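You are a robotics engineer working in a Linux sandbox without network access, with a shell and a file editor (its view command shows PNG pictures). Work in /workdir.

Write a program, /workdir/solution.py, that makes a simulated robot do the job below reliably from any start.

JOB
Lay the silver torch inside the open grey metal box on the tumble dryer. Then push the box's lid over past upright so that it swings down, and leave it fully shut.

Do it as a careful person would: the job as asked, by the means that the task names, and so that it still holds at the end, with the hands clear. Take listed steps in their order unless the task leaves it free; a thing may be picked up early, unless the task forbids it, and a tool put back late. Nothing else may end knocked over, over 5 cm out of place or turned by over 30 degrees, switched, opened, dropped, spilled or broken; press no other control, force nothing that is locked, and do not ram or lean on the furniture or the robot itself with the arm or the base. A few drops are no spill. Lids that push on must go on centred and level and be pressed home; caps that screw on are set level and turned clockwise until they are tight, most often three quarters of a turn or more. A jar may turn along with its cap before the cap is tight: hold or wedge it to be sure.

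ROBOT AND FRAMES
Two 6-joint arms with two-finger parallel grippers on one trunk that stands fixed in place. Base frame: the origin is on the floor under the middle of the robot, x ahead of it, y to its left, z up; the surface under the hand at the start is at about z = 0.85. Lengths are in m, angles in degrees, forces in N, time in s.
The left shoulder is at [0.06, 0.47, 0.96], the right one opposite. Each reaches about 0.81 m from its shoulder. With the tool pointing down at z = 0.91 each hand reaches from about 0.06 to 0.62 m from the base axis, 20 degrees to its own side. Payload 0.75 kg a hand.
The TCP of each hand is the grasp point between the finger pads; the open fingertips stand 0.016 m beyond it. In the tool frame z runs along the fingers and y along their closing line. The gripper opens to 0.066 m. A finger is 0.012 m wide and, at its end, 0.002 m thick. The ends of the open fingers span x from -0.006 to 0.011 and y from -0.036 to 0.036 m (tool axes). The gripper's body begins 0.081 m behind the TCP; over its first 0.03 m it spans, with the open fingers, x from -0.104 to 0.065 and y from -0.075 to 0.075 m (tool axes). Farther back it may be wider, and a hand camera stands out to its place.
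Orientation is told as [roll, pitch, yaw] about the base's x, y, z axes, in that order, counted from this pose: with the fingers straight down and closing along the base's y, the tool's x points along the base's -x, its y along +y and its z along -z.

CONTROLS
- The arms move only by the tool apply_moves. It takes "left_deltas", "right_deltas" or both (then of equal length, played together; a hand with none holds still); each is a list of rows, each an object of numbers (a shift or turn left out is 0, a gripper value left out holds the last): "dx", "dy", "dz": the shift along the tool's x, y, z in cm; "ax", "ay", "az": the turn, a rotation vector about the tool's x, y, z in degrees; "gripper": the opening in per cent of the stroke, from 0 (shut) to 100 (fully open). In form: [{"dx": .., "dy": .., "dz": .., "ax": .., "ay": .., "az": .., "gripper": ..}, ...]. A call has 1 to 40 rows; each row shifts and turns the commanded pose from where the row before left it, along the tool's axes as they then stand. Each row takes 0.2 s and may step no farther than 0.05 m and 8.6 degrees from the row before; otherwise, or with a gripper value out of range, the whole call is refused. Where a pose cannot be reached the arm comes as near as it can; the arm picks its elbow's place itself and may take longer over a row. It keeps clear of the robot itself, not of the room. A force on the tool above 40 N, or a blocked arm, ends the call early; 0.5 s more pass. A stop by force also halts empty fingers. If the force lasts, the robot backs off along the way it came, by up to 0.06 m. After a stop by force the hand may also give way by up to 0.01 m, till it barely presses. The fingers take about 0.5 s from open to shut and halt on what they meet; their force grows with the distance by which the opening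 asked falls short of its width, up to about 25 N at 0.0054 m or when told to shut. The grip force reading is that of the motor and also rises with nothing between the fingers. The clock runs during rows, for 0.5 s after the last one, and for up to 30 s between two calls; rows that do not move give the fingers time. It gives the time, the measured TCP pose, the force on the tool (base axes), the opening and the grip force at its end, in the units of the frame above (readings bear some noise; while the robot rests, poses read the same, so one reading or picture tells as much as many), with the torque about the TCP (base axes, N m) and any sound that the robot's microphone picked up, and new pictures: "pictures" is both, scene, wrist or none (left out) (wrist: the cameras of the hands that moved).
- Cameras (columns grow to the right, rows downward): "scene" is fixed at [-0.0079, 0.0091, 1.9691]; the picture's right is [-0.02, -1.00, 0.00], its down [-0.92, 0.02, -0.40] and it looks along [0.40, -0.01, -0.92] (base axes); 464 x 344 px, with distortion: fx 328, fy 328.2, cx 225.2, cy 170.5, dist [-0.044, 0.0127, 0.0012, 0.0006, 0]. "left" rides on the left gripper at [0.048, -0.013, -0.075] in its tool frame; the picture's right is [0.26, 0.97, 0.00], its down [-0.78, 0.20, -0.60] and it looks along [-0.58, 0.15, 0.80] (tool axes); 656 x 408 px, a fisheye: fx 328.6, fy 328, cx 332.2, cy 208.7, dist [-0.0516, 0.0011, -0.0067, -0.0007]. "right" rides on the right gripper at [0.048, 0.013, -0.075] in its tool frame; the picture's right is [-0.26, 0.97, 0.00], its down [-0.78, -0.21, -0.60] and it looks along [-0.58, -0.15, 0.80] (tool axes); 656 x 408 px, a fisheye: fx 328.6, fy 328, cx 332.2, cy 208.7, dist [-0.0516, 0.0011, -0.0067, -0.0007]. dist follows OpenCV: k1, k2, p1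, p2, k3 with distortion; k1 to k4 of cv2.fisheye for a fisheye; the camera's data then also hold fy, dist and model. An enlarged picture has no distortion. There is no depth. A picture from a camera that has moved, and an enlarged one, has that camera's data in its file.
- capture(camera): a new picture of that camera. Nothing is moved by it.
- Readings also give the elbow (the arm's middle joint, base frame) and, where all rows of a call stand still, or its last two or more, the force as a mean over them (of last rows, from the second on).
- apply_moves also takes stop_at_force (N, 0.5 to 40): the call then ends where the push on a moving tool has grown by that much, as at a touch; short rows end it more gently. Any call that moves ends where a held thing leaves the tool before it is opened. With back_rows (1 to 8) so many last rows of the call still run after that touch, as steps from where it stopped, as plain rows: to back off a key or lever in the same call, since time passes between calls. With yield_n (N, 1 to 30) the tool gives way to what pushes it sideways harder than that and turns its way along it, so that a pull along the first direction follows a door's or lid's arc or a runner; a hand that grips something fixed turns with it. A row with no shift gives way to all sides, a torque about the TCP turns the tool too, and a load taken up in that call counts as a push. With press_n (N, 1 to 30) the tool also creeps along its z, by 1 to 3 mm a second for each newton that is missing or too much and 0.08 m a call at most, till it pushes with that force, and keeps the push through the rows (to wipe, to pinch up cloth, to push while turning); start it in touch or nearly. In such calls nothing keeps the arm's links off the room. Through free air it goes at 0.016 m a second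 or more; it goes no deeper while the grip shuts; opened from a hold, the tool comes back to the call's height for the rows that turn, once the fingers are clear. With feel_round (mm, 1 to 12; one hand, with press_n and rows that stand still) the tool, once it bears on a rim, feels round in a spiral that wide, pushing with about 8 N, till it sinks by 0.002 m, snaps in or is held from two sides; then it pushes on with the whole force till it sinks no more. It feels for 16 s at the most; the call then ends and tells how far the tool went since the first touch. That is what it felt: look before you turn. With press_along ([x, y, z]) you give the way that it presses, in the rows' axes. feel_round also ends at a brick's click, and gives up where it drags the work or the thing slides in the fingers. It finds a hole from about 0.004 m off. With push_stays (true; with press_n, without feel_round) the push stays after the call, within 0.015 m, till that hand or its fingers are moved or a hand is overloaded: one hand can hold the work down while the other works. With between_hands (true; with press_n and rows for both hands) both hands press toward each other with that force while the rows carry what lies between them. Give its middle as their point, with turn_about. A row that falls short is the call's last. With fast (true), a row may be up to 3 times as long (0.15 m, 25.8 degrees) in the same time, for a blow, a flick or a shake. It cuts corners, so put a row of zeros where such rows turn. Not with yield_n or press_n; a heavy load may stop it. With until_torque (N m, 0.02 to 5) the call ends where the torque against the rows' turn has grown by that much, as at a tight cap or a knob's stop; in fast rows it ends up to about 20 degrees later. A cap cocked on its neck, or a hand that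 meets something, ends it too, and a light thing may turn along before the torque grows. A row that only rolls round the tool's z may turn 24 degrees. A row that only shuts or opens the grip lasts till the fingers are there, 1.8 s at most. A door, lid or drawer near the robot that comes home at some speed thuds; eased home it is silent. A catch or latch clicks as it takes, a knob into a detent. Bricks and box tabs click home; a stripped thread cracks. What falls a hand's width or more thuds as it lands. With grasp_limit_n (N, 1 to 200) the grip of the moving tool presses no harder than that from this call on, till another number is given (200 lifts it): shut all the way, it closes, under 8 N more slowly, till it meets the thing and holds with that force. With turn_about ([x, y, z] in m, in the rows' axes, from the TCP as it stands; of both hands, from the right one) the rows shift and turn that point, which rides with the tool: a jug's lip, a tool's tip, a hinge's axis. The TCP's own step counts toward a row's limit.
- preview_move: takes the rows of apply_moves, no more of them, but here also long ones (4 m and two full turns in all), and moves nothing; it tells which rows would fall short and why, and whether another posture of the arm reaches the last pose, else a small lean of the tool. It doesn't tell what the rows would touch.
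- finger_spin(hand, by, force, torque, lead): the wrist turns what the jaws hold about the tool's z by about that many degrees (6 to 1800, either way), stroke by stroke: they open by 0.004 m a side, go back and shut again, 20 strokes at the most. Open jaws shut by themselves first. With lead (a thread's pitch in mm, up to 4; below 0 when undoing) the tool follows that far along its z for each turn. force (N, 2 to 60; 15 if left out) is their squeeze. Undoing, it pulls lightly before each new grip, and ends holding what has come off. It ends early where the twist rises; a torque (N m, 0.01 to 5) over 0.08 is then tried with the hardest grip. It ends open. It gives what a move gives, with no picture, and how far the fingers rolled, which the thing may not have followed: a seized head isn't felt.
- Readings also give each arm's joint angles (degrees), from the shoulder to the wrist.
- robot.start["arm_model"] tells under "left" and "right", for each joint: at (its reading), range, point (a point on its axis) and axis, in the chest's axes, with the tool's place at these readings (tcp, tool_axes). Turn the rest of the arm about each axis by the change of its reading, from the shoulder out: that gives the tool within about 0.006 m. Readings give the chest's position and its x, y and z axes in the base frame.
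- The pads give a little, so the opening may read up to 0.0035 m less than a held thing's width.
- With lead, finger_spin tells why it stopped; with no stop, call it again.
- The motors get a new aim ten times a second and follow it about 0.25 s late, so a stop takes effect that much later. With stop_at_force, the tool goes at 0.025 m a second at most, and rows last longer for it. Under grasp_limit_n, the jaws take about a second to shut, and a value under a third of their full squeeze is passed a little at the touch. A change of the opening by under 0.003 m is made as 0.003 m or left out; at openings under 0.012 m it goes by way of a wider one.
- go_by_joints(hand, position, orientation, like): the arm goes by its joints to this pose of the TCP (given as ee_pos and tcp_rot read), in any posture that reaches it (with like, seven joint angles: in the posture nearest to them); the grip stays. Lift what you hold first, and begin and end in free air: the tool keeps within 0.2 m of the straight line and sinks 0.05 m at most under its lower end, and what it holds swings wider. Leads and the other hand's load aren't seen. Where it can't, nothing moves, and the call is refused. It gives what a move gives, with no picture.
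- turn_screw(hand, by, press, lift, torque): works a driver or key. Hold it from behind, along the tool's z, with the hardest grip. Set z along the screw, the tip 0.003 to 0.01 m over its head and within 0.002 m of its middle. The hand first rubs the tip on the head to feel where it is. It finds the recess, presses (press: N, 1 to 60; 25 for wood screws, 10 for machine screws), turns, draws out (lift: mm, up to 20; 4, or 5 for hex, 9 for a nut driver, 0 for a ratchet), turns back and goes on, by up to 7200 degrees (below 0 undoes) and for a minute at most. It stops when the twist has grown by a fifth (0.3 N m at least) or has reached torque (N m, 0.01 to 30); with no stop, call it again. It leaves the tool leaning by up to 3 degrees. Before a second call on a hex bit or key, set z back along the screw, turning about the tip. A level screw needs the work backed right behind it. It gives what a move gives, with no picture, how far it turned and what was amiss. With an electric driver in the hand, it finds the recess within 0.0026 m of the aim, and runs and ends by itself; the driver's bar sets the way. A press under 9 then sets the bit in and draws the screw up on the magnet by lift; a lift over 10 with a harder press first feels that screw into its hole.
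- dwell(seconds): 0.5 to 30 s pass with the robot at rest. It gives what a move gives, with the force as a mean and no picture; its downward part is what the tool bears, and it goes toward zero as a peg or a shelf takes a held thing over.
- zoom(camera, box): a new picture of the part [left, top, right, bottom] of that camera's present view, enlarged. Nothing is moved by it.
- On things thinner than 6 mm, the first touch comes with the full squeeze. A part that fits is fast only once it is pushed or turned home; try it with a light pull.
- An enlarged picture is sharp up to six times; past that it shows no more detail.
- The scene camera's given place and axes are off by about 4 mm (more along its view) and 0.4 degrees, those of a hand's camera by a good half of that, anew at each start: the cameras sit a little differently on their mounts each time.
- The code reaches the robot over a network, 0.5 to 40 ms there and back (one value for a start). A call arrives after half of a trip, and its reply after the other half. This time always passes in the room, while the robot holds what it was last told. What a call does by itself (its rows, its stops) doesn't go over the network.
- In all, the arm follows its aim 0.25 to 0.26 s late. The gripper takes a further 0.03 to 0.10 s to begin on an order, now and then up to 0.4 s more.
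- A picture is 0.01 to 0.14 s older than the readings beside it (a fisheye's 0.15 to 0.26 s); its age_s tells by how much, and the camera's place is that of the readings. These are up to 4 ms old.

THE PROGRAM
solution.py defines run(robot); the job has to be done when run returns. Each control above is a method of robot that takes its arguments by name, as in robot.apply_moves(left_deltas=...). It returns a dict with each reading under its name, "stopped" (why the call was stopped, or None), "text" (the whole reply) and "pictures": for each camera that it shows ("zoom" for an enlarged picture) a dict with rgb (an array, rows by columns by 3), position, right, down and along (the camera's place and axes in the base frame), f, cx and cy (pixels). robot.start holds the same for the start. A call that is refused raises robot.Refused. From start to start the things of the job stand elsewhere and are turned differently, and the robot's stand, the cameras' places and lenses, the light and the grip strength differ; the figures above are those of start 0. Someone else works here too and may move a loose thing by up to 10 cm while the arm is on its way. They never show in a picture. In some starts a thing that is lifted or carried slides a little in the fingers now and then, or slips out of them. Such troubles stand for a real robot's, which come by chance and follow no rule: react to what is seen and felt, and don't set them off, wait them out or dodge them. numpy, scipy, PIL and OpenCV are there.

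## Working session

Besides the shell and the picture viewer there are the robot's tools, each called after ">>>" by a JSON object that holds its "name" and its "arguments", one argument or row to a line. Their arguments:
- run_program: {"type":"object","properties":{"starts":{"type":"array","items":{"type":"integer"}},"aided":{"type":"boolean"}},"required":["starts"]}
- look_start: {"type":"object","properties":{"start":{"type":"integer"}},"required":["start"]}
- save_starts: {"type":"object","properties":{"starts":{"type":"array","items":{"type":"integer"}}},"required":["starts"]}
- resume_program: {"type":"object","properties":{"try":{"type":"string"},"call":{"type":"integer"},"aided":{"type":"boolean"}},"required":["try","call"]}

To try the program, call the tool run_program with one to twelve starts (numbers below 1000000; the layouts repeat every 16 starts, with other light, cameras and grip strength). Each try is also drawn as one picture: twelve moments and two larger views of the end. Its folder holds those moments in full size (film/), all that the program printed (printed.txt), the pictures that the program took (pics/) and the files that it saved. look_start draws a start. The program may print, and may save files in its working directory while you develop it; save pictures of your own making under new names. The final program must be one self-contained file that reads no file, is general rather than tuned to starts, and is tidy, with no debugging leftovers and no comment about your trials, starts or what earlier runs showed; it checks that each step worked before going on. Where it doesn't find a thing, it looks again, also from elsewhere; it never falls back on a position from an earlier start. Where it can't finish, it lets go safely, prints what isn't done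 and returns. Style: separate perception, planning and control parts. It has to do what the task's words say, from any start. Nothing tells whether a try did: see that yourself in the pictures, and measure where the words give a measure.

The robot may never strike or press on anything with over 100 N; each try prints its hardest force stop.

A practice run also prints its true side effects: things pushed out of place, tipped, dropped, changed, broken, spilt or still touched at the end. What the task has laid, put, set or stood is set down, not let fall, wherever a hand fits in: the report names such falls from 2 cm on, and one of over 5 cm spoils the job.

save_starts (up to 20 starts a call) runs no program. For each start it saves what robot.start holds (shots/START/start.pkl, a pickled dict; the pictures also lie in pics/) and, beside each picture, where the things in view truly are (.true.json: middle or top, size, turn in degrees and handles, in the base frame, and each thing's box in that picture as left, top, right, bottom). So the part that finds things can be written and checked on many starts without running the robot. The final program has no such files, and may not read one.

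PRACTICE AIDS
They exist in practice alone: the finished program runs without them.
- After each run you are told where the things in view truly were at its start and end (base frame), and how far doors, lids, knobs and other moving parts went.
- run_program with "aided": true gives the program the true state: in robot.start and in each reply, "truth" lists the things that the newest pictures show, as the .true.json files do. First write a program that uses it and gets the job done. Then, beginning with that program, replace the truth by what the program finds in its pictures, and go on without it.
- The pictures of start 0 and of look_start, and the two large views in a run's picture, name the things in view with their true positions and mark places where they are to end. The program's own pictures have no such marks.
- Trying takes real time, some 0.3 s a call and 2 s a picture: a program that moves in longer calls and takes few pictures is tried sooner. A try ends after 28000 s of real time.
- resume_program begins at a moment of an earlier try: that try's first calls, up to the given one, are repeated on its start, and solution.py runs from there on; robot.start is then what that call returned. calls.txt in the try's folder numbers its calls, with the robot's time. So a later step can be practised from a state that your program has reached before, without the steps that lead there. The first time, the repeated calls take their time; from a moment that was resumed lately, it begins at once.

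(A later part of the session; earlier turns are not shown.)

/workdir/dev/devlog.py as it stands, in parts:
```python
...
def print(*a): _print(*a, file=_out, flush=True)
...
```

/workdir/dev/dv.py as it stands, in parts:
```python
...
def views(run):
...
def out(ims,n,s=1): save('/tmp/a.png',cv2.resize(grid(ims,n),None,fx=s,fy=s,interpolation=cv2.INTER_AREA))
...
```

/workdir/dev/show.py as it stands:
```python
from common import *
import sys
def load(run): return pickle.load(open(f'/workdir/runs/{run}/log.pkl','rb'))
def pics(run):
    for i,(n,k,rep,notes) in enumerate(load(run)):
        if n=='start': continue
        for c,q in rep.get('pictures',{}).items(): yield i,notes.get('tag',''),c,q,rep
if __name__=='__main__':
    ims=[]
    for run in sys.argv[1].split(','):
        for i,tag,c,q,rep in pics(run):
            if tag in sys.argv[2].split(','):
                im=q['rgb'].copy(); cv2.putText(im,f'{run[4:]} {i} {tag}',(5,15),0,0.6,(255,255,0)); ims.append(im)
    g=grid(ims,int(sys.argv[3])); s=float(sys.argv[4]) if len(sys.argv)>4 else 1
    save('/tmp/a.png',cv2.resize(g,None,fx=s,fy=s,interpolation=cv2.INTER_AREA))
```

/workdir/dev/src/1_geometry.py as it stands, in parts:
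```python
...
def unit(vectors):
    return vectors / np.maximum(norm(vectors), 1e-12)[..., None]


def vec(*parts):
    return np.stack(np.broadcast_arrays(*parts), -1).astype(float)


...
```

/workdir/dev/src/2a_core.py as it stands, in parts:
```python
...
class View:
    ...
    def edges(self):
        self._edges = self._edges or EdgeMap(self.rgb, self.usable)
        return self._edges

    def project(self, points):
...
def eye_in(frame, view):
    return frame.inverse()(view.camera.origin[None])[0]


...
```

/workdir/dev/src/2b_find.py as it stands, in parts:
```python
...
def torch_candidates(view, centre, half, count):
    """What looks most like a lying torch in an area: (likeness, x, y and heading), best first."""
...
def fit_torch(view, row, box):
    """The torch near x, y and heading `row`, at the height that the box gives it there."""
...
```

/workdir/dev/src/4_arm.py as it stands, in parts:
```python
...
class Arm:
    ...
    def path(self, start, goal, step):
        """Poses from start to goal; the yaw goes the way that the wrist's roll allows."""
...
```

```bash
cd /workdir; for s in 208 209 214; do echo "=== $s"; cut -c1-220 runs/009_start$s/out.txt; done; cat dev/dv.py dev/devlog.py dev/calls.py
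```

```text
=== 208
      TRUE 0 torch [0.375, 0.19, 0.872, 84.0, 0.0]
      TRUE 0 cash box [0.445, -0.059, 0.854, 180.0, 0.0]
  2 box 0.38 [0.447 -0.049 0.023]
  4 torch 0.725 1.28 [0.377 0.200 84.2]
  5 plan 0.0355 0.0275 [84.2 21.2 0.0] [-19.9 21.4 -1.0]
  9 bias 0.402 [-1.5 11.5 3.4 1.6 -2.6 -1.3]
 13 box 0.377 [0.447 -0.049 -0.056]
      TRUE 14 torch [0.404, 0.141, 0.872, 82.0, 0.0]
      TRUE 15 torch [0.406, 0.138, 0.872, 82.0, 0.0]
 15 look 0.859 [5.2 5.8 6.3 1.7 -0.4 -1.8]
      TRUE 16 torch [0.412, 0.128, 0.872, 81.0, 0.0]
 17 look 0.0205 [5.2 6.0 6.2 1.6 -0.5 -1.8]
Looking again, as the hand's camera does not show the torch where it was.
 22 box 0.38 [0.447 -0.049 0.059]
 24 torch 0.68 1.17 [0.414 0.137 81.8]
 25 plan 0.0355 0.0274 [81.8 20.9 0.0] [-19.6 21.2 -1.6]
 29 bias 0.396 [-1.7 12.1 3.7 1.5 -2.3 -1.3]
 33 box 0.35 [0.447 -0.049 0.039]
 35 look 0.774 [4.4 5.7 7.1 1.5 -0.3 -0.9]
 37 look 0.764 [3.2 7.1 2.5 3.0 -0.9 -1.5]
 39 grasp [-1.9 2.2 -0.2] -19.9 0.058
 42 in hand 0.708 [-1.1 -0.3 -0.5 -0.3 1.5 -0.0]
      TRUE 43 torch [0.41, 0.126, 0.954, 81.0, 1.0]
   ! 44 102.0 stopped in row 18 (left hand): the held thing left the tool; the commanded pose is now the measured one [] ['move', '<genexpr>', 'travel', 'lay']
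      TRUE 44 torch [0.41, -0.025, 0.876, 1.0, 0.0]
      TRUE 44 cash box [0.445, -0.059, 0.854, -180.0, 0.0]
Looking again, as the torch is not between the fingers.
 49 box 0.376 [0.446 -0.049 0.114]
 51 torch 0.588 0.92 [0.410 -0.015 1.5]
 56 open lid 0.381
 58 box 0.38 [0.446 -0.049 0.106]
   ! 61 137.8 None ['heard: click'] ['move', '<genexpr>', 'travel', 'push_lid']
      TRUE 61 cash box [0.445, -0.059, 0.854, 180.0, 0.0]
 66 open lid 0.12
The torch is in the box and the lid is shut.
=== 209
      TRUE 0 torch [0.383, 0.326, 0.872, -139.0, 0.0]
      TRUE 0 cash box [0.445, -0.009, 0.854, 180.0, 0.0]
  2 box 0.421 [0.447 0.002 -0.066]
  4 torch 0.794 1.44 [0.387 0.340 -138.6]
  5 plan 0.0357 0.0284 [-138.6 18.0 0.0] [-0.1 18.0 -0.5]
  9 bias 0.457 [-9.8 1.6 10.7 -3.8 1.6 1.4]
 13 box 0.418 [0.447 0.001 -0.117]
 15 look 0.8 [7.0 12.1 14.8 0.1 -3.4 3.5]
 17 look 0.768 [7.0 12.6 6.0 -2.2 -1.6 3.5]
 20 grasp [3.0 0.1 1.3] 5.04 0.0581
 23 in hand 0.772 [0.149 0.795 1.2 -0.170 -1.5 -0.134]
      TRUE 24 torch [0.38, 0.324, 0.97, -140.0, 2.0]
      TRUE 25 torch [0.45, 0.003, 0.977, -3.0, 7.0]
 27 box 0.34 [0.447 0.001 -0.111]
 28 in hand 0.798 [1.6 -1.7 -1.1 0.4 -0.0 0.0]
 28 lay 0.0284 [-0.0 16.5 -0.5]
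      TRUE 30 torch [0.448, 0.001, 0.929, -2.0, 4.0]
      TRUE 31 torch [0.448, 0.002, 0.908, -1.0, 2.0]
      TRUE 32 torch [0.448, 0.001, 0.891, -1.0, 1.0]
      TRUE 33 torch [0.448, 0.001, 0.888, -1.0, 1.0]
      TRUE 34 torch [0.449, 0.0, 0.881, -1.0, 1.0]
      TRUE 35 torch [0.449, 0.0, 0.876, -1.0, 1.0]
 37 down -11 14 0.0266
      TRUE 42 cash box [0.447, -0.007, 0.854, 179.0, 0.0]
 43 box 0.41 [0.449 0.003 -0.987]
 45 torch 0.576 0.915 [0.264 0.005 -96.2]
 46 plan 0.0176 0.0261 [83.8 0.9 -0.0] [25.1 1.2 -8.2]
 50 bias 0.435 [-6.6 3.1 5.8 -3.4 -0.1 1.4]
 54 box 0.372 [0.449 0.003 -0.833]
 56 look 0.541 [-12.7 -7.9 13.8 -0.1 -1.4 -1.9]
Looking again, as the hand's camera does not show the torch where it was.
 61 box 0.411 [0.449 0.003 -0.771]
 63 torch 0.574 0.91 [0.264 0.004 -96.1]
 64 plan 0.0177 0.026 [83.9 0.5 -0.0] [25.0 0.8 -8.5]
 68 bias 0.441 [-6.6 1.3 5.9 -2.8 -0.1 1.9]
 72 box 0.373 [0.449 0.003 -0.799]
 74 look 0.47 [-16.9 3.2 17.4 0.4 0.5 2.7]
Looking again, as the hand's camera does not show the torch where it was.
 79 box 0.412 [0.449 0.003 -0.940]
 81 torch 0.557 0.967 [0.267 -0.013 87.5]
 82 plan 0.0168 0.0271 [-92.5 6.6 -0.0] [2.5 6.8 -4.1]
 86 bias 0.468 [-7.8 2.4 5.5 -2.9 -0.2 1.1]
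 90 box 0.336 [0.448 0.003 -0.619]
 92 look 0.441 [-24.2 3.6 2.0 0.2 -1.0 5.0]
Looking again, as the hand's camera does not show the torch where it was.
 97 box 0.411 [0.450 0.003 -0.903]
 99 torch 0.573 0.916 [0.264 0.005 -96.2]
100 plan 0.0183 0.0261 [83.8 0.8 -0.0] [25.1 1.1 -8.4]
104 bias 0.449 [-5.7 1.3 6.3 -2.7 0.1 1.6]
108 box 0.371 [0.449 0.003 -0.925]
110 look 0.533 [-11.7 -5.5 11.2 -0.4 -1.5 -1.8]
Looking again, as the hand's camera does not show the torch where it was.
115 box 0.409 [0.449 0.003 -0.967]
117 torch 0.575 0.915 [0.264 0.005 -96.2]
118 plan 0.0174 0.0261 [83.8 0.9 -0.0] [25.1 1.1 -8.3]
122 bias 0.436 [-6.9 2.3 5.5 -3.0 -0.1 1.5]
126 box 0.378 [0.449 0.003 -0.829]
128 look 0.538 [-13.3 -5.4 9.0 -0.4 -2.3 -1.8]
Looking again, as the hand's camera does not show the torch where it was.
133 box 0.411 [0.450 0.003 -0.898]
135 torch 0.57 0.913 [0.264 0.005 -96.2]
Stopped, as no attempt got the torch into the box.
Not done: the torch is not laid in the box; the lid is not shut
=== 214
      TRUE 0 torch [0.482, 0.311, 0.872, 36.0, 0.0]
      TRUE 0 cash box [0.545, -0.009, 0.854, 180.0, 0.0]
  2 box 0.404 [0.553 -0.005 0.469]
  4 torch 0.664 1.47 [0.487 0.312 37.2]
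  5 plan 0.0302 0.0213 [37.2 27.3 0.0] [-21.0 28.3 -4.1]
  9 bias 0.404 [-0.1 -3.4 9.7 -3.3 -1.3 -0.0]
 13 box 0.399 [0.553 -0.005 0.423]
 15 look 0.763 [2.3 -6.5 7.9 -0.9 -0.9 -0.8]
      TRUE 16 torch [0.471, 0.248, 0.872, 34.0, 0.0]
 17 look 0.164 [-0.1 -2.1 4.8 -2.7 -3.4 -0.8]
Looking again, as the hand's camera does not show the torch where it was.
 22 box 0.401 [0.553 -0.005 0.500]
 24 torch 0.681 1.38 [0.476 0.249 35.3]
 25 plan 0.0302 0.0213 [35.3 27.3 0.0] [-20.9 28.3 -4.1]
 29 bias 0.401 [0.1 -4.6 10.1 -2.9 -1.2 0.2]
 33 box 0.393 [0.553 -0.005 0.497]
 35 look 0.77 [1.6 -5.4 8.2 -2.1 -0.8 -0.7]
 37 look 0.76 [1.5 -4.8 5.9 -2.0 -1.4 -0.8]
 41 grasp [1.5 -0.0 2.4] 7.19 0.0583
   ! 42 89.3 stopped in row 1 (left hand): the force on the tool passed its limit at 40 N (the readings are from after the stop); the commanded pose is now the measured one [] ['set_opening', 'grip', 'pick', 'move_torch'
      TRUE 42 torch [0.47, 0.25, 0.872, 33.0, 1.0]
 44 in hand 0.726 [1.1 0.5 -0.7 2.8 0.6 -0.3]
      TRUE 45 torch [0.472, 0.254, 0.934, -140.0, 99.0]
      TRUE 46 torch [0.515, 0.153, 0.87, 120.0, 72.0]
      TRUE 46 cash box [0.545, -0.009, 0.854, -180.0, 0.0]
 48 box 0.275 [0.554 -0.005 0.299]
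 49 in hand 0.434 [-32.1 4.3 -3.4 -19.5 8.8 0.1]
 49 lay 0.0214 [-20.9 28.3 -4.0]
      TRUE 58 cash box [0.545, -0.009, 0.854, 180.0, 0.0]
 58 down -11 12 0.0266
      TRUE 59 torch [0.516, 0.155, 0.87, 122.0, 72.0]
      TRUE 59 cash box [0.546, -0.006, 0.854, 179.0, 0.0]
 64 box 0.382 [0.555 -0.002 -0.132]
 66 torch 0.531 1.01 [0.534 0.162 115.3]
 67 plan 0.0287 0.0216 [-64.7 31.9 -0.0] [-28.9 33.1 -5.5]
 71 bias 0.369 [-0.2 -2.4 11.5 -3.3 -1.2 -0.1]
 75 box 0.379 [0.555 -0.002 -0.131]
 77 look 0.541 [10.2 -1.7 14.2 -0.0 -0.1 10.1]
Looking again, as the hand's camera does not show the torch where it was.
 82 box 0.378 [0.555 -0.003 -0.114]
 84 torch 0.52 0.833 [0.518 0.171 -62.1]
 85 torch 0.523 0.872 [0.534 0.162 116.0]
 86 plan 0.0286 0.0216 [-64.0 31.9 -0.0] [-28.9 33.1 -5.5]
 90 bias 0.38 [0.4 -1.6 11.3 -3.7 -1.2 -0.3]
 94 box 0.379 [0.555 -0.003 -0.116]
 96 look 0.54 [7.7 -2.5 19.3 2.1 -1.0 10.6]
Looking again, as the hand's camera does not show the torch where it was.
101 box 0.381 [0.555 -0.003 -0.117]
103 torch 0.514 0.823 [0.518 0.172 -62.1]
104 torch 0.535 0.798 [0.518 0.172 -62.1]
105 torch 0.478 0.505 [0.397 0.182 82.6]
107 torch 0.476 0.77 [0.583 0.085 155.5]
108 torch 0.289 0.727 [0.678 -0.040 60.4]
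109 torch 0.368 0.278 [0.349 0.076 -53.8]
Stopped, as 348 is not a number from 0 to 344.
Not done: the torch is not laid in the box; the lid is not shut
from common import *
from show import load,pics
import time,glob
for f in sorted(glob.glob('/workdir/dev/src/[123]*.py')): exec(open(f).read())
def note(*a): pass
def tool_of(rep,side):
    r,p,y=rep[side+'_tcp_rot']; return Frame(np.array(rep[side+'_ee_pos']),rot(2,y)@rot(1,p)@rot(0,r)@TOOL_DOWN)
def views(run):
    last=None; T={}
    for i,(n,k,rep,notes) in enumerate(load(run)):
        if 'left_ee_pos' in rep: last=rep
        for x in rep.get('truth',[]):
            if x['name']=='torch': T['torch']=lying_torch(*x['centre'][:2],x['yaw'],ground=x['centre'][2]-0.022); T['tt']=x
            if x['name']=='cash box' and 'top' in x: T['box']=standing_box(*x['top'][:2],x['yaw']-180)
            if x['name']=='cash box lid': T['lid']=x['now']
        for c,q in rep.get('pictures',{}).items():
            if n=='start' and c!='scene': continue
            v=HandView(q,tool_of(last,c),last[c+'_grip_width']) if c in('left','right') else View(q)
            v.rep=last
            yield notes.get('tag',n),v,dict(T)
def paint(v,items,txt=''):
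    im=v.rgb.copy(); im[~v.usable]=im[~v.usable]//2+np.array([0,0,60],np.uint8)
    for pts,col in items:
        for u in v.project(pts): cv2.circle(im,(int(round(u[0])),int(round(u[1]))),1,col,-1)
    cv2.putText(im,txt,(5,15),0,0.55,(255,255,0),2); return im
def out(ims,n,s=1): save('/tmp/a.png',cv2.resize(grid(ims,n),None,fx=s,fy=s,interpolation=cv2.INTER_AREA))
def shot(i):
    T=truth(i); return View(start(i)['pictures']['scene']),dict(box=standing_box(*T['cash box']['top'][:2],T['cash box']['yaw']-180),torch=lying_torch(*T['torch']['centre'][:2],T['torch']['yaw']),all=T)
SHOTS=list(range(16))+list(range(100,140))
R5=[f'005_start{s}' for s in (16,18,20,22,25,29,30,31)]
def err(r,f): return '(%d,%d,%d)'%(*(1000*(r[:2]-f.origin[:2])),wrap(r[2]-f.heading))

import pickle as _pk
_state = {}
def _fmt(a):
    if isinstance(a, float): return '%.3g' % a
    if isinstance(a, np.ndarray): return '[' + ' '.join('%.3f' % x if abs(x) < 1 and np.abs(a[:2]).max() < 1 else '%.1f' % x for x in a) + ']'
    return str(a)
def note(*a):
    s = _state['spy']; print('%3d' % (len(s.log) - 1), *map(_fmt, a))
class _Spy:
    def __init__(s, r):
        s._r = r; s.start = r.start; s.Refused = r.Refused; s.log = [('start', {}, r.start, {})]; s.notes = {}; s.seen = {}
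        s.watch(r.start)
    def watch(s, rep):
        for x in rep.get('truth', []):
            key = x.get('centre') or x.get('top')
            if (x['name'] == 'torch' or x['name'] == 'cash box' and 'top' in x) and key:
                now = np.array([*key, x.get('yaw', 0), x.get('tilt', 0)], float)
                old = s.seen.get(x['name'])
                if old is None or np.abs((now - old) * (1000, 1000, 1000, 1, 1)).max() > 2:
                    print('      TRUE', len(s.log) - 1, x['name'], now.tolist()); s.seen[x['name']] = now
    def __getattr__(s, n):
        f = getattr(s._r, n)
        def g(**k):
            import sys
            fr = sys._getframe(1); chain = []
            while fr and len(chain) < 5: chain.append(fr.f_code.co_name); fr = fr.f_back
            rep = f(**k); s.log.append((n, k, rep, {'tag': '<'.join(chain)}))
            extra = [l for l in rep['text'].split('\n') if not l.startswith(('stops so far', 'stopped in', 'time', 'left_', 'right_', 'chest', 'right joints', 'left joints'))]
            if n == 'apply_moves' and (extra or rep['stopped']): print('   !', len(s.log) - 1, rep.get('time'), rep['stopped'], extra, chain[1:])
            s.watch(rep)
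            return rep
        return g
_run = run
_print = print
_out = open("out.txt", "w")
def print(*a): _print(*a, file=_out, flush=True)
def run(robot):
    spy = _state['spy'] = _Spy(robot)
    try: _run(spy)
    finally: _pk.dump(spy.log, open('log.pkl', 'wb'))
from dv import *
import sys
exec(open('src/4_arm.py').read())
L=load(sys.argv[1]); lo,hi=map(int,sys.argv[2:4])
for i,(n,k,rep,notes) in enumerate(L):
    if lo<=i<=hi and n=='apply_moves':
        s='left' if 'left_deltas' in k else 'right'; p=tool_of(rep,s)
        print(i,notes['tag'].split('<',3)[-1],len(k[s+'_deltas']),np.round(p.origin,3),np.round(tool_angles(p.axes)),'span %.3f'%norm(wrist_offset(s,p)),'F',np.round(rep[s+'_force']),'q',np.round(rep[s+'_joint angles']),'w',rep[s+'_grip_width'],'STOP' if rep['stopped'] else '')
```

```bash
cd /workdir/dev; python calls.py 009_start214 36 60 | cut -c1-200; python - <<'E'
from dv import *
L=load('009_start214')
for i in (41,42,43,45,46): print(i,L[i][2]['text'],'\n')
E
```

```text
36 genexpr><travel<approach 3 [0.457 0.241 0.913] [36. 28.  2.] span 0.454 F [ 2. -3.  6.] q [ 42.  21.   0.  94. -31.  64.  91.] w 0.0659 
38 move_torch<put_torch_in_box 3 [0.457 0.241 0.912] [36. 28.  2.] span 0.453 F [ 0. -1.  5.] q [ 42.  21.   0.  94. -31.  64.  91.] w 0.058 
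39 genexpr><travel<pick 5 [0.465 0.247 0.87 ] [36. 28.  2.] span 0.447 F [ 2. -3.  8.] q [ 40.  26.   0.  96. -33.  58.  93.] w 0.058 
40 genexpr><travel<pick 2 [0.465 0.246 0.87 ] [36. 28.  2.] span 0.446 F [-0. -2. 10.] q [ 40.  26.   0.  96. -33.  58.  93.] w 0.0583 
41 genexpr><travel<pick 2 [0.465 0.246 0.87 ] [36. 28.  2.] span 0.446 F [ 2. -6. 14.] q [ 40.  26.   0.  96. -33.  58.  93.] w 0.0583 
42 pick<move_torch 3 [0.464 0.249 0.87 ] [36. 28.  3.] span 0.446 F [-4.  3.  0.] q [ 40.  26.   0.  96. -33.  58.  93.] w 0.027 STOP
43 move_torch<put_torch_in_box 1 [0.464 0.249 0.87 ] [36. 28.  3.] span 0.446 F [-3.  3. -0.] q [ 40.  26.   0.  96. -33.  58.  93.] w 0.0277 
45 genexpr><travel<rise 9 [0.463 0.25  0.966] [36. 27.  5.] span 0.478 F [-0.  1. -8.] q [ 40.  19.   0.  87. -29.  74.  83.] w 0.027 
46 genexpr><travel<lay 20 [ 0.521 -0.004  0.982] [-23.  34.  -5.] span 0.584 F [-18.  21.  -4.] q [ 49.  45.   0.  42. -12.  61.  31.] w 0.027 
50 genexpr><travel<lower 4 [ 0.522 -0.005  0.982] [-23.  34.  -5.] span 0.585 F [-11.  14.  -1.] q [ 49.  45.   0.  42. -12.  61.  31.] w 0.027 
51 genexpr><travel<lower 7 [ 0.521 -0.007  0.932] [-22.  31.  -4.] span 0.585 F [-10.  12.   0.] q [ 49.  50.   0.  41. -12.  60.  31.] w 0.027 
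52 genexpr><travel<lower 3 [ 0.521 -0.007  0.913] [-22.  29.  -3.] span 0.585 F [-12.  14.  -1.] q [ 49.  51.   0.  42. -12.  60.  32.] w 0.027 
53 genexpr><travel<lower 3 [ 0.522 -0.008  0.9  ] [-22.  29.  -3.] span 0.584 F [-2.  3.  4.] q [ 49.  52.   0.  42. -12.  59.  32.] w 0.027 
54 genexpr><travel<lower 2 [ 0.521 -0.007  0.89 ] [-22.  28.  -3.] span 0.584 F [-12.  15.   1.] q [ 49.  53.   0.  42. -12.  59.  32.] w 0.027 
55 genexpr><travel<lower 2 [ 0.521 -0.007  0.882] [-21.  28.  -3.] span 0.585 F [-16.  19.  -1.] q [ 49.  54.   0.  42. -12.  59.  32.] w 0.027 
56 genexpr><travel<lower 2 [ 0.521 -0.007  0.875] [-21.  27.  -2.] span 0.585 F [-21.  24.  -1.] q [ 49.  55.   0.  41. -12.  59.  32.] w 0.027 
57 genexpr><travel<lower 2 [ 0.522 -0.008  0.872] [-21.  28.  -2.] span 0.585 F [ 3. -5.  6.] q [ 49.  55.   0.  41. -12.  58.  32.] w 0.027 
58 genexpr><travel<lower 2 [ 0.523 -0.009  0.87 ] [-21.  28.  -3.] span 0.585 F [-18.  20.   5.] q [ 49.  56.   0.  41. -12.  58.  33.] w 0.0266 
59 move_torch<put_torch_in_box 3 [ 0.521 -0.012  0.87 ] [-22.  28.  -3.] span 0.586 F [-8.  7.  7.] q [ 49.  56.   0.  41. -12.  58.  33.] w 0.0454 
60 genexpr><travel<rise 10 [ 0.521 -0.008  0.954] [-23.  33.  -4.] span 0.584 F [  9. -10.  -5.] q [ 49.  48.   0.  42. -12.  60.  31.] w 0.0457 
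41 time: 88.4
left_ee_pos: [0.4653, 0.2464, 0.8702]
left_tcp_rot: [2.6, -27.8, 34.4]
left_force: [1.6, -6.3, 14.4]
left_ft_torque: [0.55, 0.62, 0.42]
left_grip_width: 0.0583
left_finger_force: 1.9
left_joint angles: [40.4, 25.6, 0.0, 96.3, -33.0, 57.8, 93.2]
left_elbow: [0.2, 0.351, 1.205]
right_ee_pos: [0.3007, -0.4704, 1.1583]
right_tcp_rot: [-0.3, 0.4, -0.2]
right_force: [0.1, -0.1, 0.0]
right_ft_torque: [0.03, -0.01, 0.01]
right_grip_width: 0.0659
right_finger_force: 0.0
right_joint angles: [0.2, -19.1, 0.0, 90.7, -0.3, 108.9, 0.2]
right_elbow: [0.0181, -0.4699, 1.263]
left joints allow a turn about the tool's z of: [270.0, -80.0]
chest position: [-0.0005, -0.0, 0.9599]
chest axes: [[1.0, 0.0, 0.0003], [0.0, 1.0, 0.0001], [-0.0003, -0.0001, 1.0]] 

42 time: 89.3
left_ee_pos: [0.4638, 0.249, 0.8698]
left_tcp_rot: [3.3, -27.9, 34.4]
left_force: [-3.9, 3.1, 0.2]
left_mean force: [-1.09, -3.12, 14.82]
left_ft_torque: [-0.32, -0.2, -0.27]
left_grip_width: 0.027
left_finger_force: 27.3
left_joint angles: [40.3, 25.5, 0.0, 96.4, -33.1, 58.3, 93.3]
left_elbow: [0.2, 0.3522, 1.2052]
right_ee_pos: [0.3007, -0.4704, 1.1583]
right_tcp_rot: [-0.3, 0.4, -0.2]
right_force: [-0.3, -0.3, 0.2]
right_mean force: [-0.24, -0.38, -0.5]
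right_ft_torque: [0.01, -0.02, 0.01]
right_grip_width: 0.0659
right_finger_force: 0.0
right_joint angles: [0.2, -19.1, 0.0, 90.7, -0.3, 108.9, 0.2]
right_elbow: [0.0181, -0.4699, 1.263]
left joints allow a turn about the tool's z of: [260.0, -80.0]
chest position: [-0.0003, 0.0001, 0.9599]
chest axes: [[1.0, 0.0, 0.0001], [0.0, 1.0, 0.0], [-0.0001, 0.0, 1.0]]
stops so far: 1, the hardest at 40 N
stopped in row 1 (left hand): the force on the tool passed its limit at 40 N (the readings are from after the stop); the commanded pose is now the measured one 

43 time: 90.5
left_ee_pos: [0.4637, 0.2491, 0.8699]
left_tcp_rot: [3.3, -27.8, 34.4]
left_force: [-3.2, 3.1, -0.5]
left_mean force: [-3.27, 2.8, -0.4]
left_ft_torque: [-0.17, -0.19, -0.2]
left_grip_width: 0.0277
left_finger_force: 1.8
left_joint angles: [40.3, 25.5, 0.0, 96.4, -33.0, 58.4, 93.2]
left_elbow: [0.2, 0.3522, 1.2052]
right_ee_pos: [0.3007, -0.4704, 1.1583]
right_tcp_rot: [-0.3, 0.4, -0.2]
right_force: [-0.7, 0.2, 0.6]
right_mean force: [-0.18, -0.21, 0.09]
right_ft_torque: [-0.01, -0.07, -0.01]
right_grip_width: 0.0659
right_finger_force: 0.0
right_joint angles: [0.2, -19.1, 0.0, 90.7, -0.3, 108.9, 0.2]
right_elbow: [0.0181, -0.4699, 1.263]
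left joints allow a turn about the tool's z of: [260.0, -80.0]
chest position: [-0.0002, 0.0001, 0.9599]
chest axes: [[1.0, 0.0, 0.0], [0.0, 1.0, 0.0], [0.0, 0.0, 1.0]]
stops so far: 1, the hardest at 40 N 

45 time: 94.4
left_ee_pos: [0.4633, 0.2498, 0.9665]
left_tcp_rot: [5.1, -27.4, 33.6]
left_force: [-0.1, 0.6, -8.4]
left_ft_torque: [-0.23, -0.36, -0.21]
left_grip_width: 0.027
left_finger_force: 0.8
left_joint angles: [40.3, 18.8, 0.0, 87.0, -28.9, 73.7, 83.3]
left_elbow: [0.1768, 0.3709, 1.225]
right_ee_pos: [0.3007, -0.4704, 1.1583]
right_tcp_rot: [-0.3, 0.4, -0.2]
right_force: [-0.3, -0.5, 0.4]
right_ft_torque: [0.02, 0.05, 0.04]
right_grip_width: 0.0659
right_finger_force: 0.1
right_joint angles: [0.2, -19.1, 0.0, 90.7, -0.3, 108.9, 0.2]
right_elbow: [0.0181, -0.4699, 1.263]
left joints allow a turn about the tool's z of: [250.0, -90.0]
chest position: [-0.0002, 0.0001, 0.9599]
chest axes: [[1.0, 0.0, 0.0], [0.0, 1.0, 0.0], [0.0, 0.0, 1.0]]
stops so far: 1, the hardest at 40 N 

46 time: 99.2
left_ee_pos: [0.5214, -0.004, 0.9815]
left_tcp_rot: [-6.0, -33.9, -19.2]
left_force: [-17.5, 20.6, -4.3]
left_ft_torque: [0.42, 0.26, 0.13]
left_grip_width: 0.027
left_finger_force: 0.0
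left_joint angles: [49.0, 45.0, 0.0, 41.8, -12.3, 60.9, 30.8]
left_elbow: [0.227, 0.2781, 1.1301]
right_ee_pos: [0.3007, -0.4704, 1.1583]
right_tcp_rot: [-0.3, 0.4, -0.2]
right_force: [0.3, 0.2, 0.1]
right_ft_torque: [0.01, -0.01, -0.03]
right_grip_width: 0.0659
right_finger_force: 0.1
right_joint angles: [0.2, -19.1, 0.0, 90.7, -0.3, 108.9, 0.2]
right_elbow: [0.0181, -0.4699, 1.263]
left joints allow a turn about the tool's z of: [200.0, -140.0]
chest position: [-0.0002, 0.0001, 0.9599]
chest axes: [[1.0, 0.0, 0.0], [0.0, 1.0, 0.0], [0.0, 0.0, 1.0]]
stops so far: 1, the hardest at 40 N 
```

View /workdir/runs/009_start214/film.png

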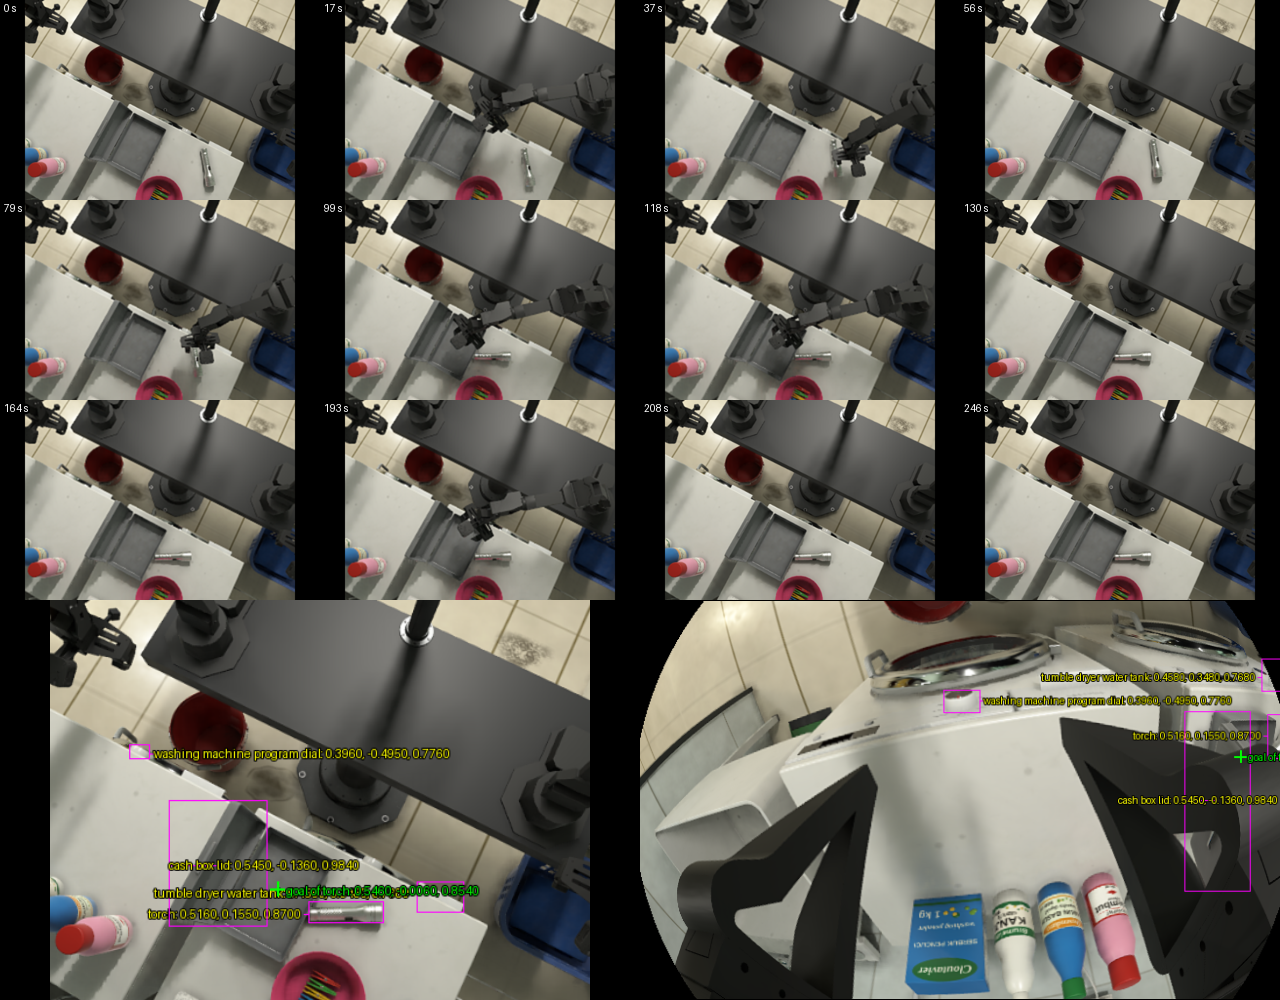

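```bash
cd /workdir/dev; python - <<'E'
from dv import *
ims=[]
for run,idx in (('009_start207',(31,42,49,60)),('009_start209',(45,56,42)),('009_start214',(66,77,49)),('009_start208',(51,)),('009_start207',(22,))):
    L=load(run)
    for i in idx:
        for c,q in L[i][2].get('pictures',{}).items():
            im=cv2.resize(q['rgb'],(464,344)); cv2.putText(im,f'{run[-3:]} {i} {c}',(5,15),0,0.55,(255,255,0),2); ims.append(im)
out(ims,4,0.9)
E
python calls.py 009_start207 16 24 | cut -c1-200; python calls.py 009_start208 38 46 | cut -c1-200
```

```text
16 genexpr><travel<approach 3 [0.476 0.128 0.918] [-3. 42. -0.] span 0.452 F [ 0. -3.  5.] q [ 50.  24.   0.  95. -47.  41.  78.] w 0.066 
18 move_torch<put_torch_in_box 3 [0.476 0.129 0.917] [-3. 41. -0.] span 0.452 F [-2.  2.  2.] q [ 50.  24.   0.  95. -47.  40.  78.] w 0.058 
19 genexpr><travel<pick 5 [0.488 0.128 0.871] [-4. 42.  2.] span 0.452 F [-10.  10.   4.] q [ 49.  30.   0.  95. -54.  37.  84.] w 0.0579 
20 pick<move_torch 3 [0.488 0.128 0.871] [-4. 42.  2.] span 0.453 F [-9. 13.  3.] q [ 49.  30.   0.  94. -54.  37.  84.] w 0.0278 
21 move_torch<put_torch_in_box 1 [0.488 0.128 0.871] [-4. 42.  2.] span 0.453 F [-10.  12.   3.] q [ 49.  30.   0.  94. -54.  37.  84.] w 0.0278 
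23 genexpr><travel<rise 9 [0.489 0.127 0.956] [-4. 40.  4.] span 0.479 F [-1.  3. -0.] q [ 49.  23.   0.  87. -41.  49.  66.] w 0.0 STOP
24 put_torch_in_box<do 3 [0.488 0.128 0.955] [-4. 40.  4.] span 0.479 F [-7.  8. -3.] q [ 49.  23.   0.  87. -41.  49.  66.] w 0.0457 
38 move_torch<put_torch_in_box 3 [0.405 0.115 0.893] [83. 21.  1.] span 0.560 F [ 2. -2. -6.] q [ 52.  44.   0.  56. -14.  96. 134.] w 0.058 
39 genexpr><travel<pick 3 [0.407 0.12  0.871] [83. 20.  2.] span 0.551 F [ 19. -23.  -1.] q [ 50.  44.   0.  60. -13.  91. 135.] w 0.058 
40 pick<move_torch 3 [0.407 0.12  0.871] [83. 20.  2.] span 0.551 F [ 6. -7.  1.] q [ 50.  44.   0.  61. -13.  91. 135.] w 0.0285 
41 move_torch<put_torch_in_box 1 [0.407 0.12  0.871] [83. 20.  2.] span 0.551 F [ 6. -8.  1.] q [ 50.  44.   0.  61. -13.  91. 135.] w 0.0285 
43 genexpr><travel<rise 9 [0.407 0.119 0.953] [83. 20.  3.] span 0.576 F [ -4.   5. -12.] q [ 50.  42.   0.  48. -13. 106. 131.] w 0.0285 
44 genexpr><travel<lay 21 [ 0.424 -0.031  0.978] [-1. 25. -8.] span 0.583 F [  9. -15.   4.] q [ 59.  44.   0.  42. -18.  74.  62.] w 0.0 STOP
45 put_torch_in_box<do 3 [ 0.423 -0.028  0.977] [-0. 25. -8.] span 0.583 F [-13.  21.  -8.] q [ 59.  44.   0.  43. -18.  75.  62.] w 0.0462 
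46 genexpr><travel<park 31 [0.295 0.472 1.154] [ 1. -2. -1.] span 0.461 F [  1.  -0. -10.] q [ -1. -20.   0.  92.   1. 109.  -0.] w 0.0462 
```

View /tmp/a.png

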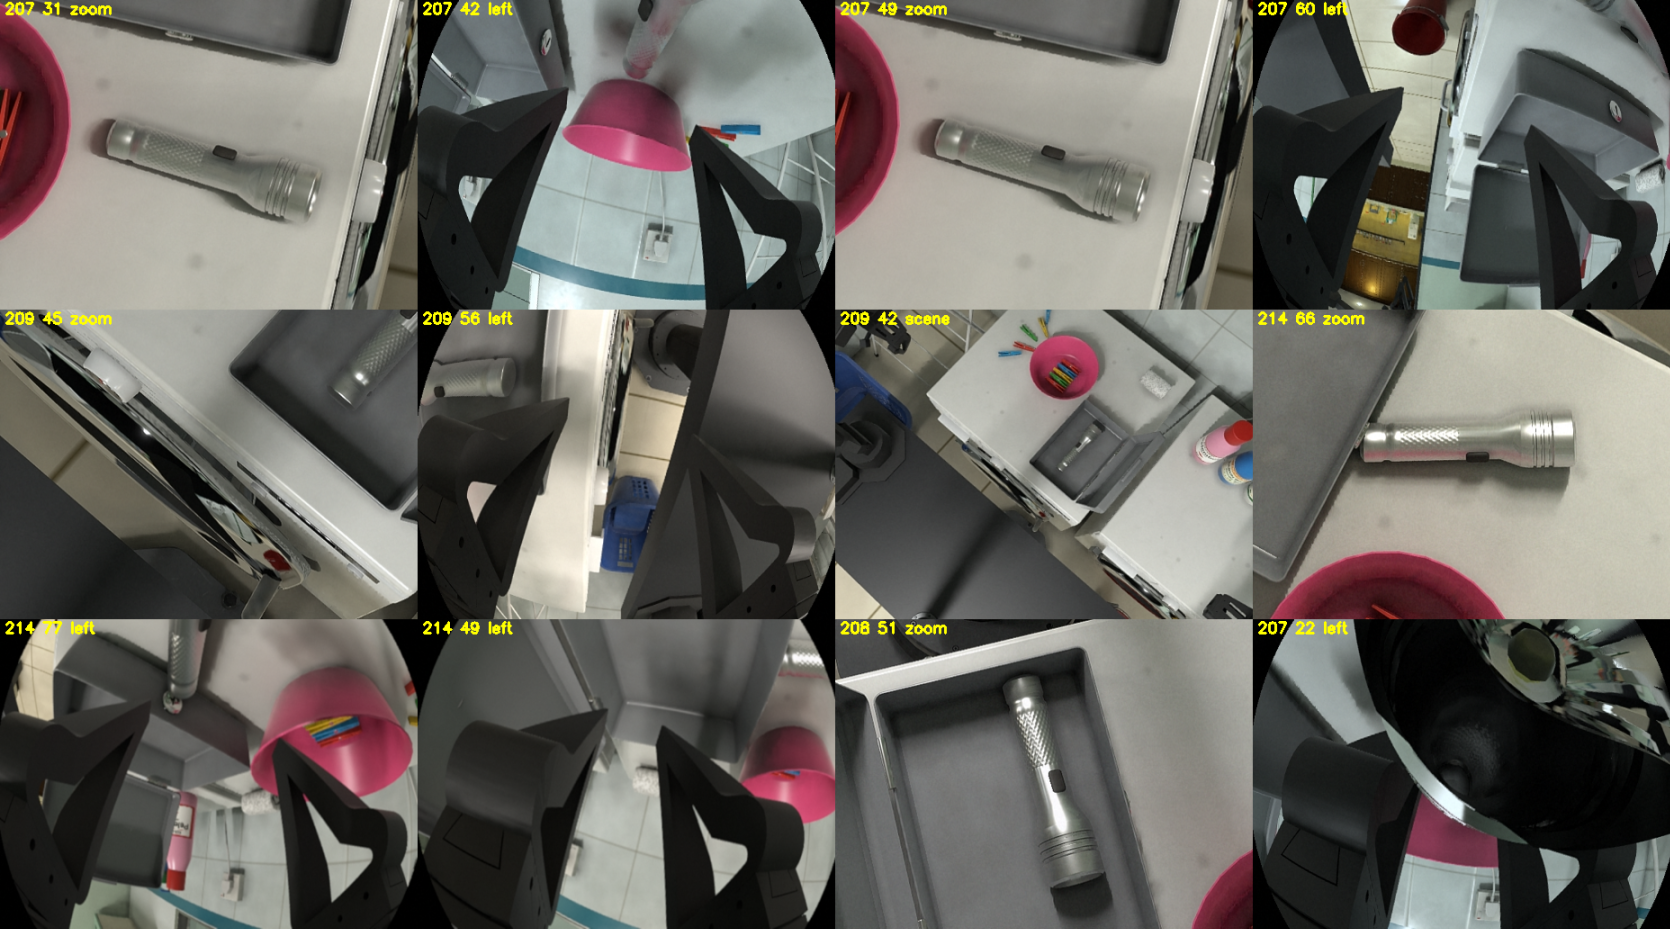

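```bash
cd /workdir/dev; cat > t18.py <<'E'
from dv import *
import os
RUNS=sorted(os.path.basename(p) for p in glob.glob('/workdir/runs/00[89]_*'))
ims=[]
for run in RUNS:
    n=0
    for tag,v,T in views(run):
        if tag.startswith('close_up<find_torch'):
            t=T['torch']
            c=torch_candidates(v,t.origin,(0.13,0.13),8)
            if not c: continue
            m,tt=max((fit_torch(v,r,T['box']) for _,r in c[:3]),key=lambda r:r[0])
            s=np.arange(-0.1,0.1,0.0005); o=np.arange(-0.035,0.035,0.0005)
            g=vec(s[None,:],o[:,None],0.008)
            u,w=np.moveaxis(v.project(tt(g.reshape(-1,3))).reshape(len(o),len(s),2).astype(np.float32),-1,0)
            im=cv2.remap(v.rgb,u,w,cv2.INTER_LINEAR); cv2.putText(im,f'{run[-3:]} {m:.2f}',(5,15),0,0.5,(255,255,0),2)
            n+=1
            if n<=2: ims.append(im)
out(ims,4)
E
python t18.py
```

```text
(no output)
```

View /tmp/a.png

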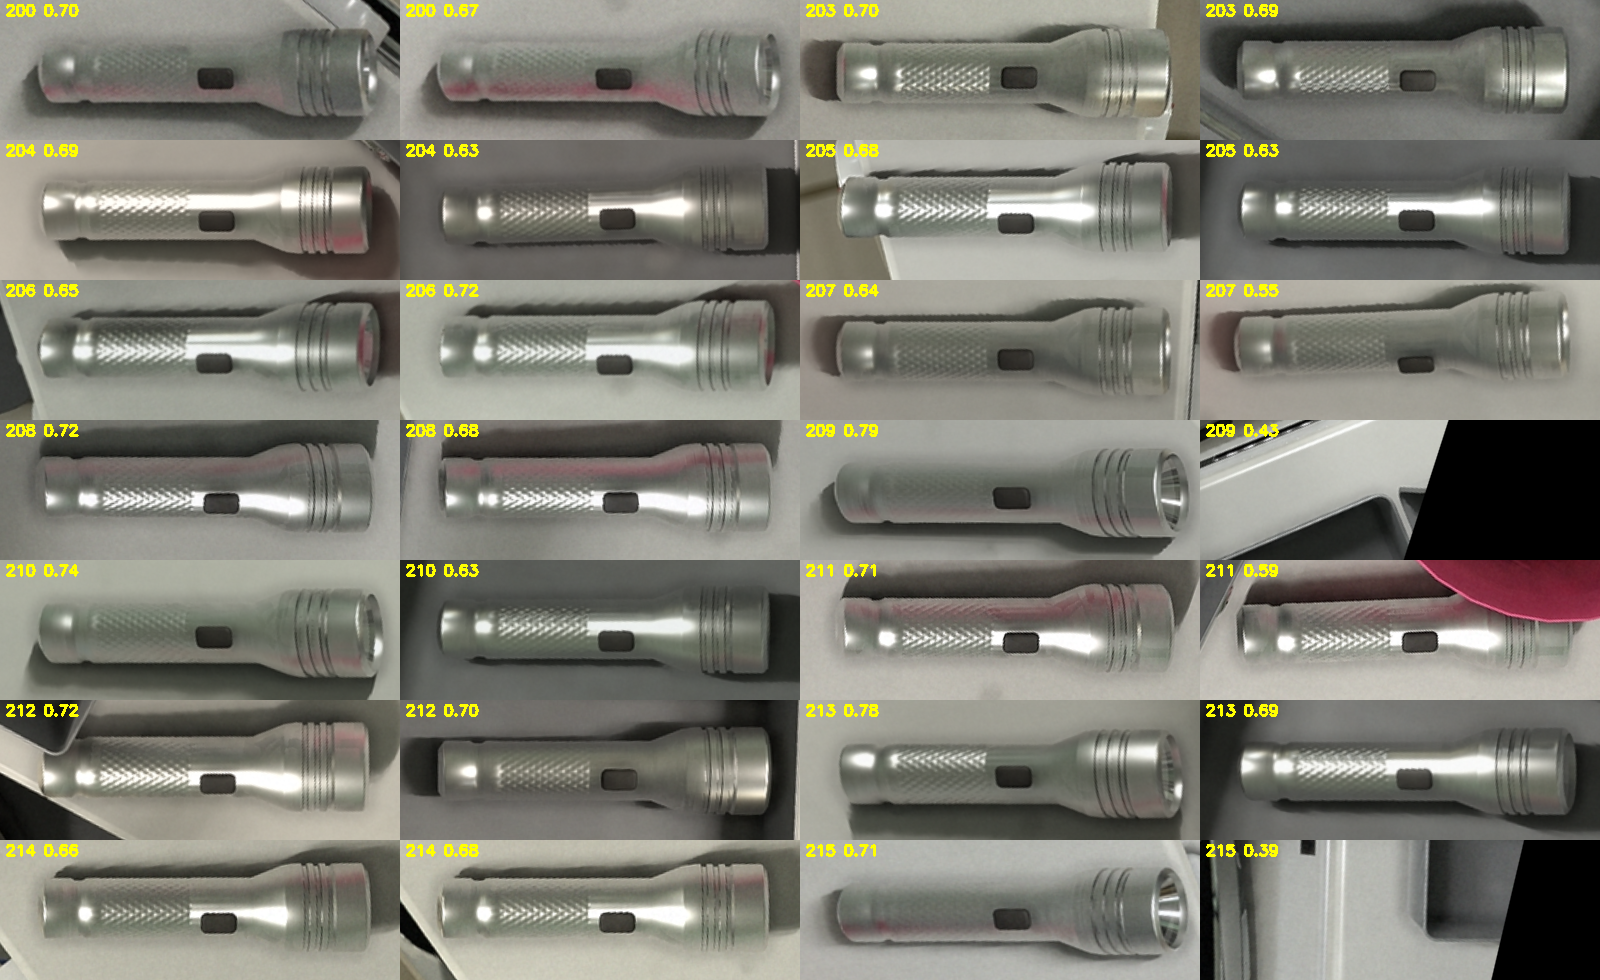

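```bash
cd /workdir/dev; cat > t19.py <<'E'
from dv import *
import os
RUNS=sorted(os.path.basename(p) for p in glob.glob('/workdir/runs/00[89]_*'))
import matplotlib; matplotlib.use('Agg')
E
python -c "import matplotlib" ; cat > t19.py <<'E'
from dv import *
import os
RUNS=sorted(os.path.basename(p) for p in glob.glob('/workdir/runs/00[89]_*'))
S=np.arange(0.04,0.085,0.0005); P=[]
for run in RUNS:
    for tag,v,T in views(run):
        if tag.startswith('close_up<find_torch'):
            t=T['torch']
            c=torch_candidates(v,t.origin,(0.13,0.13),8)
            m,tt=max((fit_torch(v,r,T['box']) for _,r in c[:3]),key=lambda r:r[0])
            if m<0.6: continue
            eye=eye_in(tt,v); tw=unit(eye*(0,1,1)); ac=np.cross((1,0,0),tw)
            a=np.radians(np.linspace(-40,40,9))[:,None]
            o=np.cos(a)*tw+np.sin(a)*ac
            pts=S[:,None,None]*np.array([1,0,0])+0.022*o[None]
            u,w=np.moveaxis(v.project(tt(pts.reshape(-1,3))).reshape(len(S),9,2).astype(np.float32),-1,0)
            prof=cv2.remap(v.edges.light,u,w,cv2.INTER_LINEAR).mean(1)
            d=np.minimum(np.roll(prof,6),np.roll(prof,-6))-prof
            pk=[i for i in range(8,len(S)-14) if d[i]==d[i-4:i+5].max() and d[i]>0.02]
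            print(run[-3:],v.rgb.shape,'%.2f'%m,[(round(1000*S[i],1),round(float(d[i]),2)) for i in pk])
E
python t19.py | sed 's/np.float64//g'
```

```text
200 (348, 464, 3) 0.70 [((52.0), 0.06), ((58.0), 0.08), ((64.0), 0.08)]
200 (348, 464, 3) 0.67 [((51.5), 0.15), ((57.5), 0.14), ((65.0), 0.09)]
200 (348, 464, 3) 0.61 [((58.0), 0.11), ((64.5), 0.1)]
203 (348, 464, 3) 0.70 [((53.0), 0.14), ((59.0), 0.18), ((65.5), 0.12)]
203 (348, 464, 3) 0.69 [((53.0), 0.17), ((58.5), 0.13), ((65.5), 0.23)]
204 (348, 464, 3) 0.69 [((51.5), 0.17), ((57.5), 0.16), ((65.0), 0.08)]
204 (348, 464, 3) 0.63 [((51.5), 0.11), ((57.5), 0.11), ((63.5), 0.06)]
205 (348, 464, 3) 0.68 [((51.5), 0.2), ((57.5), 0.18), ((63.5), 0.1)]
205 (348, 464, 3) 0.63 [((51.5), 0.17), ((57.5), 0.16), ((65.0), 0.05)]
206 (348, 464, 3) 0.65 [((51.5), 0.17), ((57.5), 0.19), ((64.0), 0.11)]
206 (348, 464, 3) 0.72 [((51.0), 0.17), ((57.0), 0.16), ((64.0), 0.06)]
206 (348, 464, 3) 0.76 [((51.0), 0.17), ((57.0), 0.18), ((64.0), 0.07)]
207 (348, 464, 3) 0.64 [((53.0), 0.05), ((57.5), 0.08), ((64.0), 0.04)]
208 (348, 464, 3) 0.72 [((53.5), 0.26), ((59.5), 0.26), ((65.5), 0.1)]
208 (348, 464, 3) 0.68 [((53.5), 0.21), ((59.5), 0.18), ((65.5), 0.14)]
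209 (348, 464, 3) 0.79 [((52.0), 0.2), ((58.0), 0.14), ((64.5), 0.11)]
210 (348, 464, 3) 0.74 [((52.0), 0.19), ((58.0), 0.16), ((64.5), 0.09)]
210 (348, 464, 3) 0.63 [((51.5), 0.13), ((57.5), 0.13), ((65.0), 0.03)]
211 (348, 464, 3) 0.71 [((53.5), 0.17), ((60.0), 0.16), ((64.5), 0.09)]
212 (348, 464, 3) 0.72 [((52.0), 0.12), ((58.0), 0.06), ((65.0), 0.09)]
212 (348, 464, 3) 0.70 [((53.0), 0.17), ((59.0), 0.21), ((64.5), 0.08)]
213 (348, 464, 3) 0.78 [((51.5), 0.18), ((57.5), 0.24), ((65.0), 0.06)]
213 (348, 464, 3) 0.69 [((51.0), 0.19), ((57.0), 0.24), ((64.5), 0.05)]
214 (348, 464, 3) 0.66 [((51.5), 0.11), ((58.0), 0.09), ((64.0), 0.12)]
214 (348, 464, 3) 0.68 [((51.0), 0.11), ((57.5), 0.08), ((63.0), 0.15)]
215 (348, 464, 3) 0.71 [((51.5), 0.13), ((57.5), 0.08), ((64.0), 0.12)]Traceback (most recent call last):
  File "<string>", line 1, in <module>
    import matplotlib
ModuleNotFoundError: No module named 'matplotlib'
Traceback (most recent call last):
  File "/workdir/dev/t19.py", line 10, in <module>
    m,tt=max((fit_torch(v,r,T['box']) for _,r in c[:3]),key=lambda r:r[0])
         ~~~^^^^^^^^^^^^^^^^^^^^^^^^^^^^^^^^^^^^^^^^^^^^^^^^^^^^^^^^^^^^^^
ValueError: max() iterable argument is empty
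```

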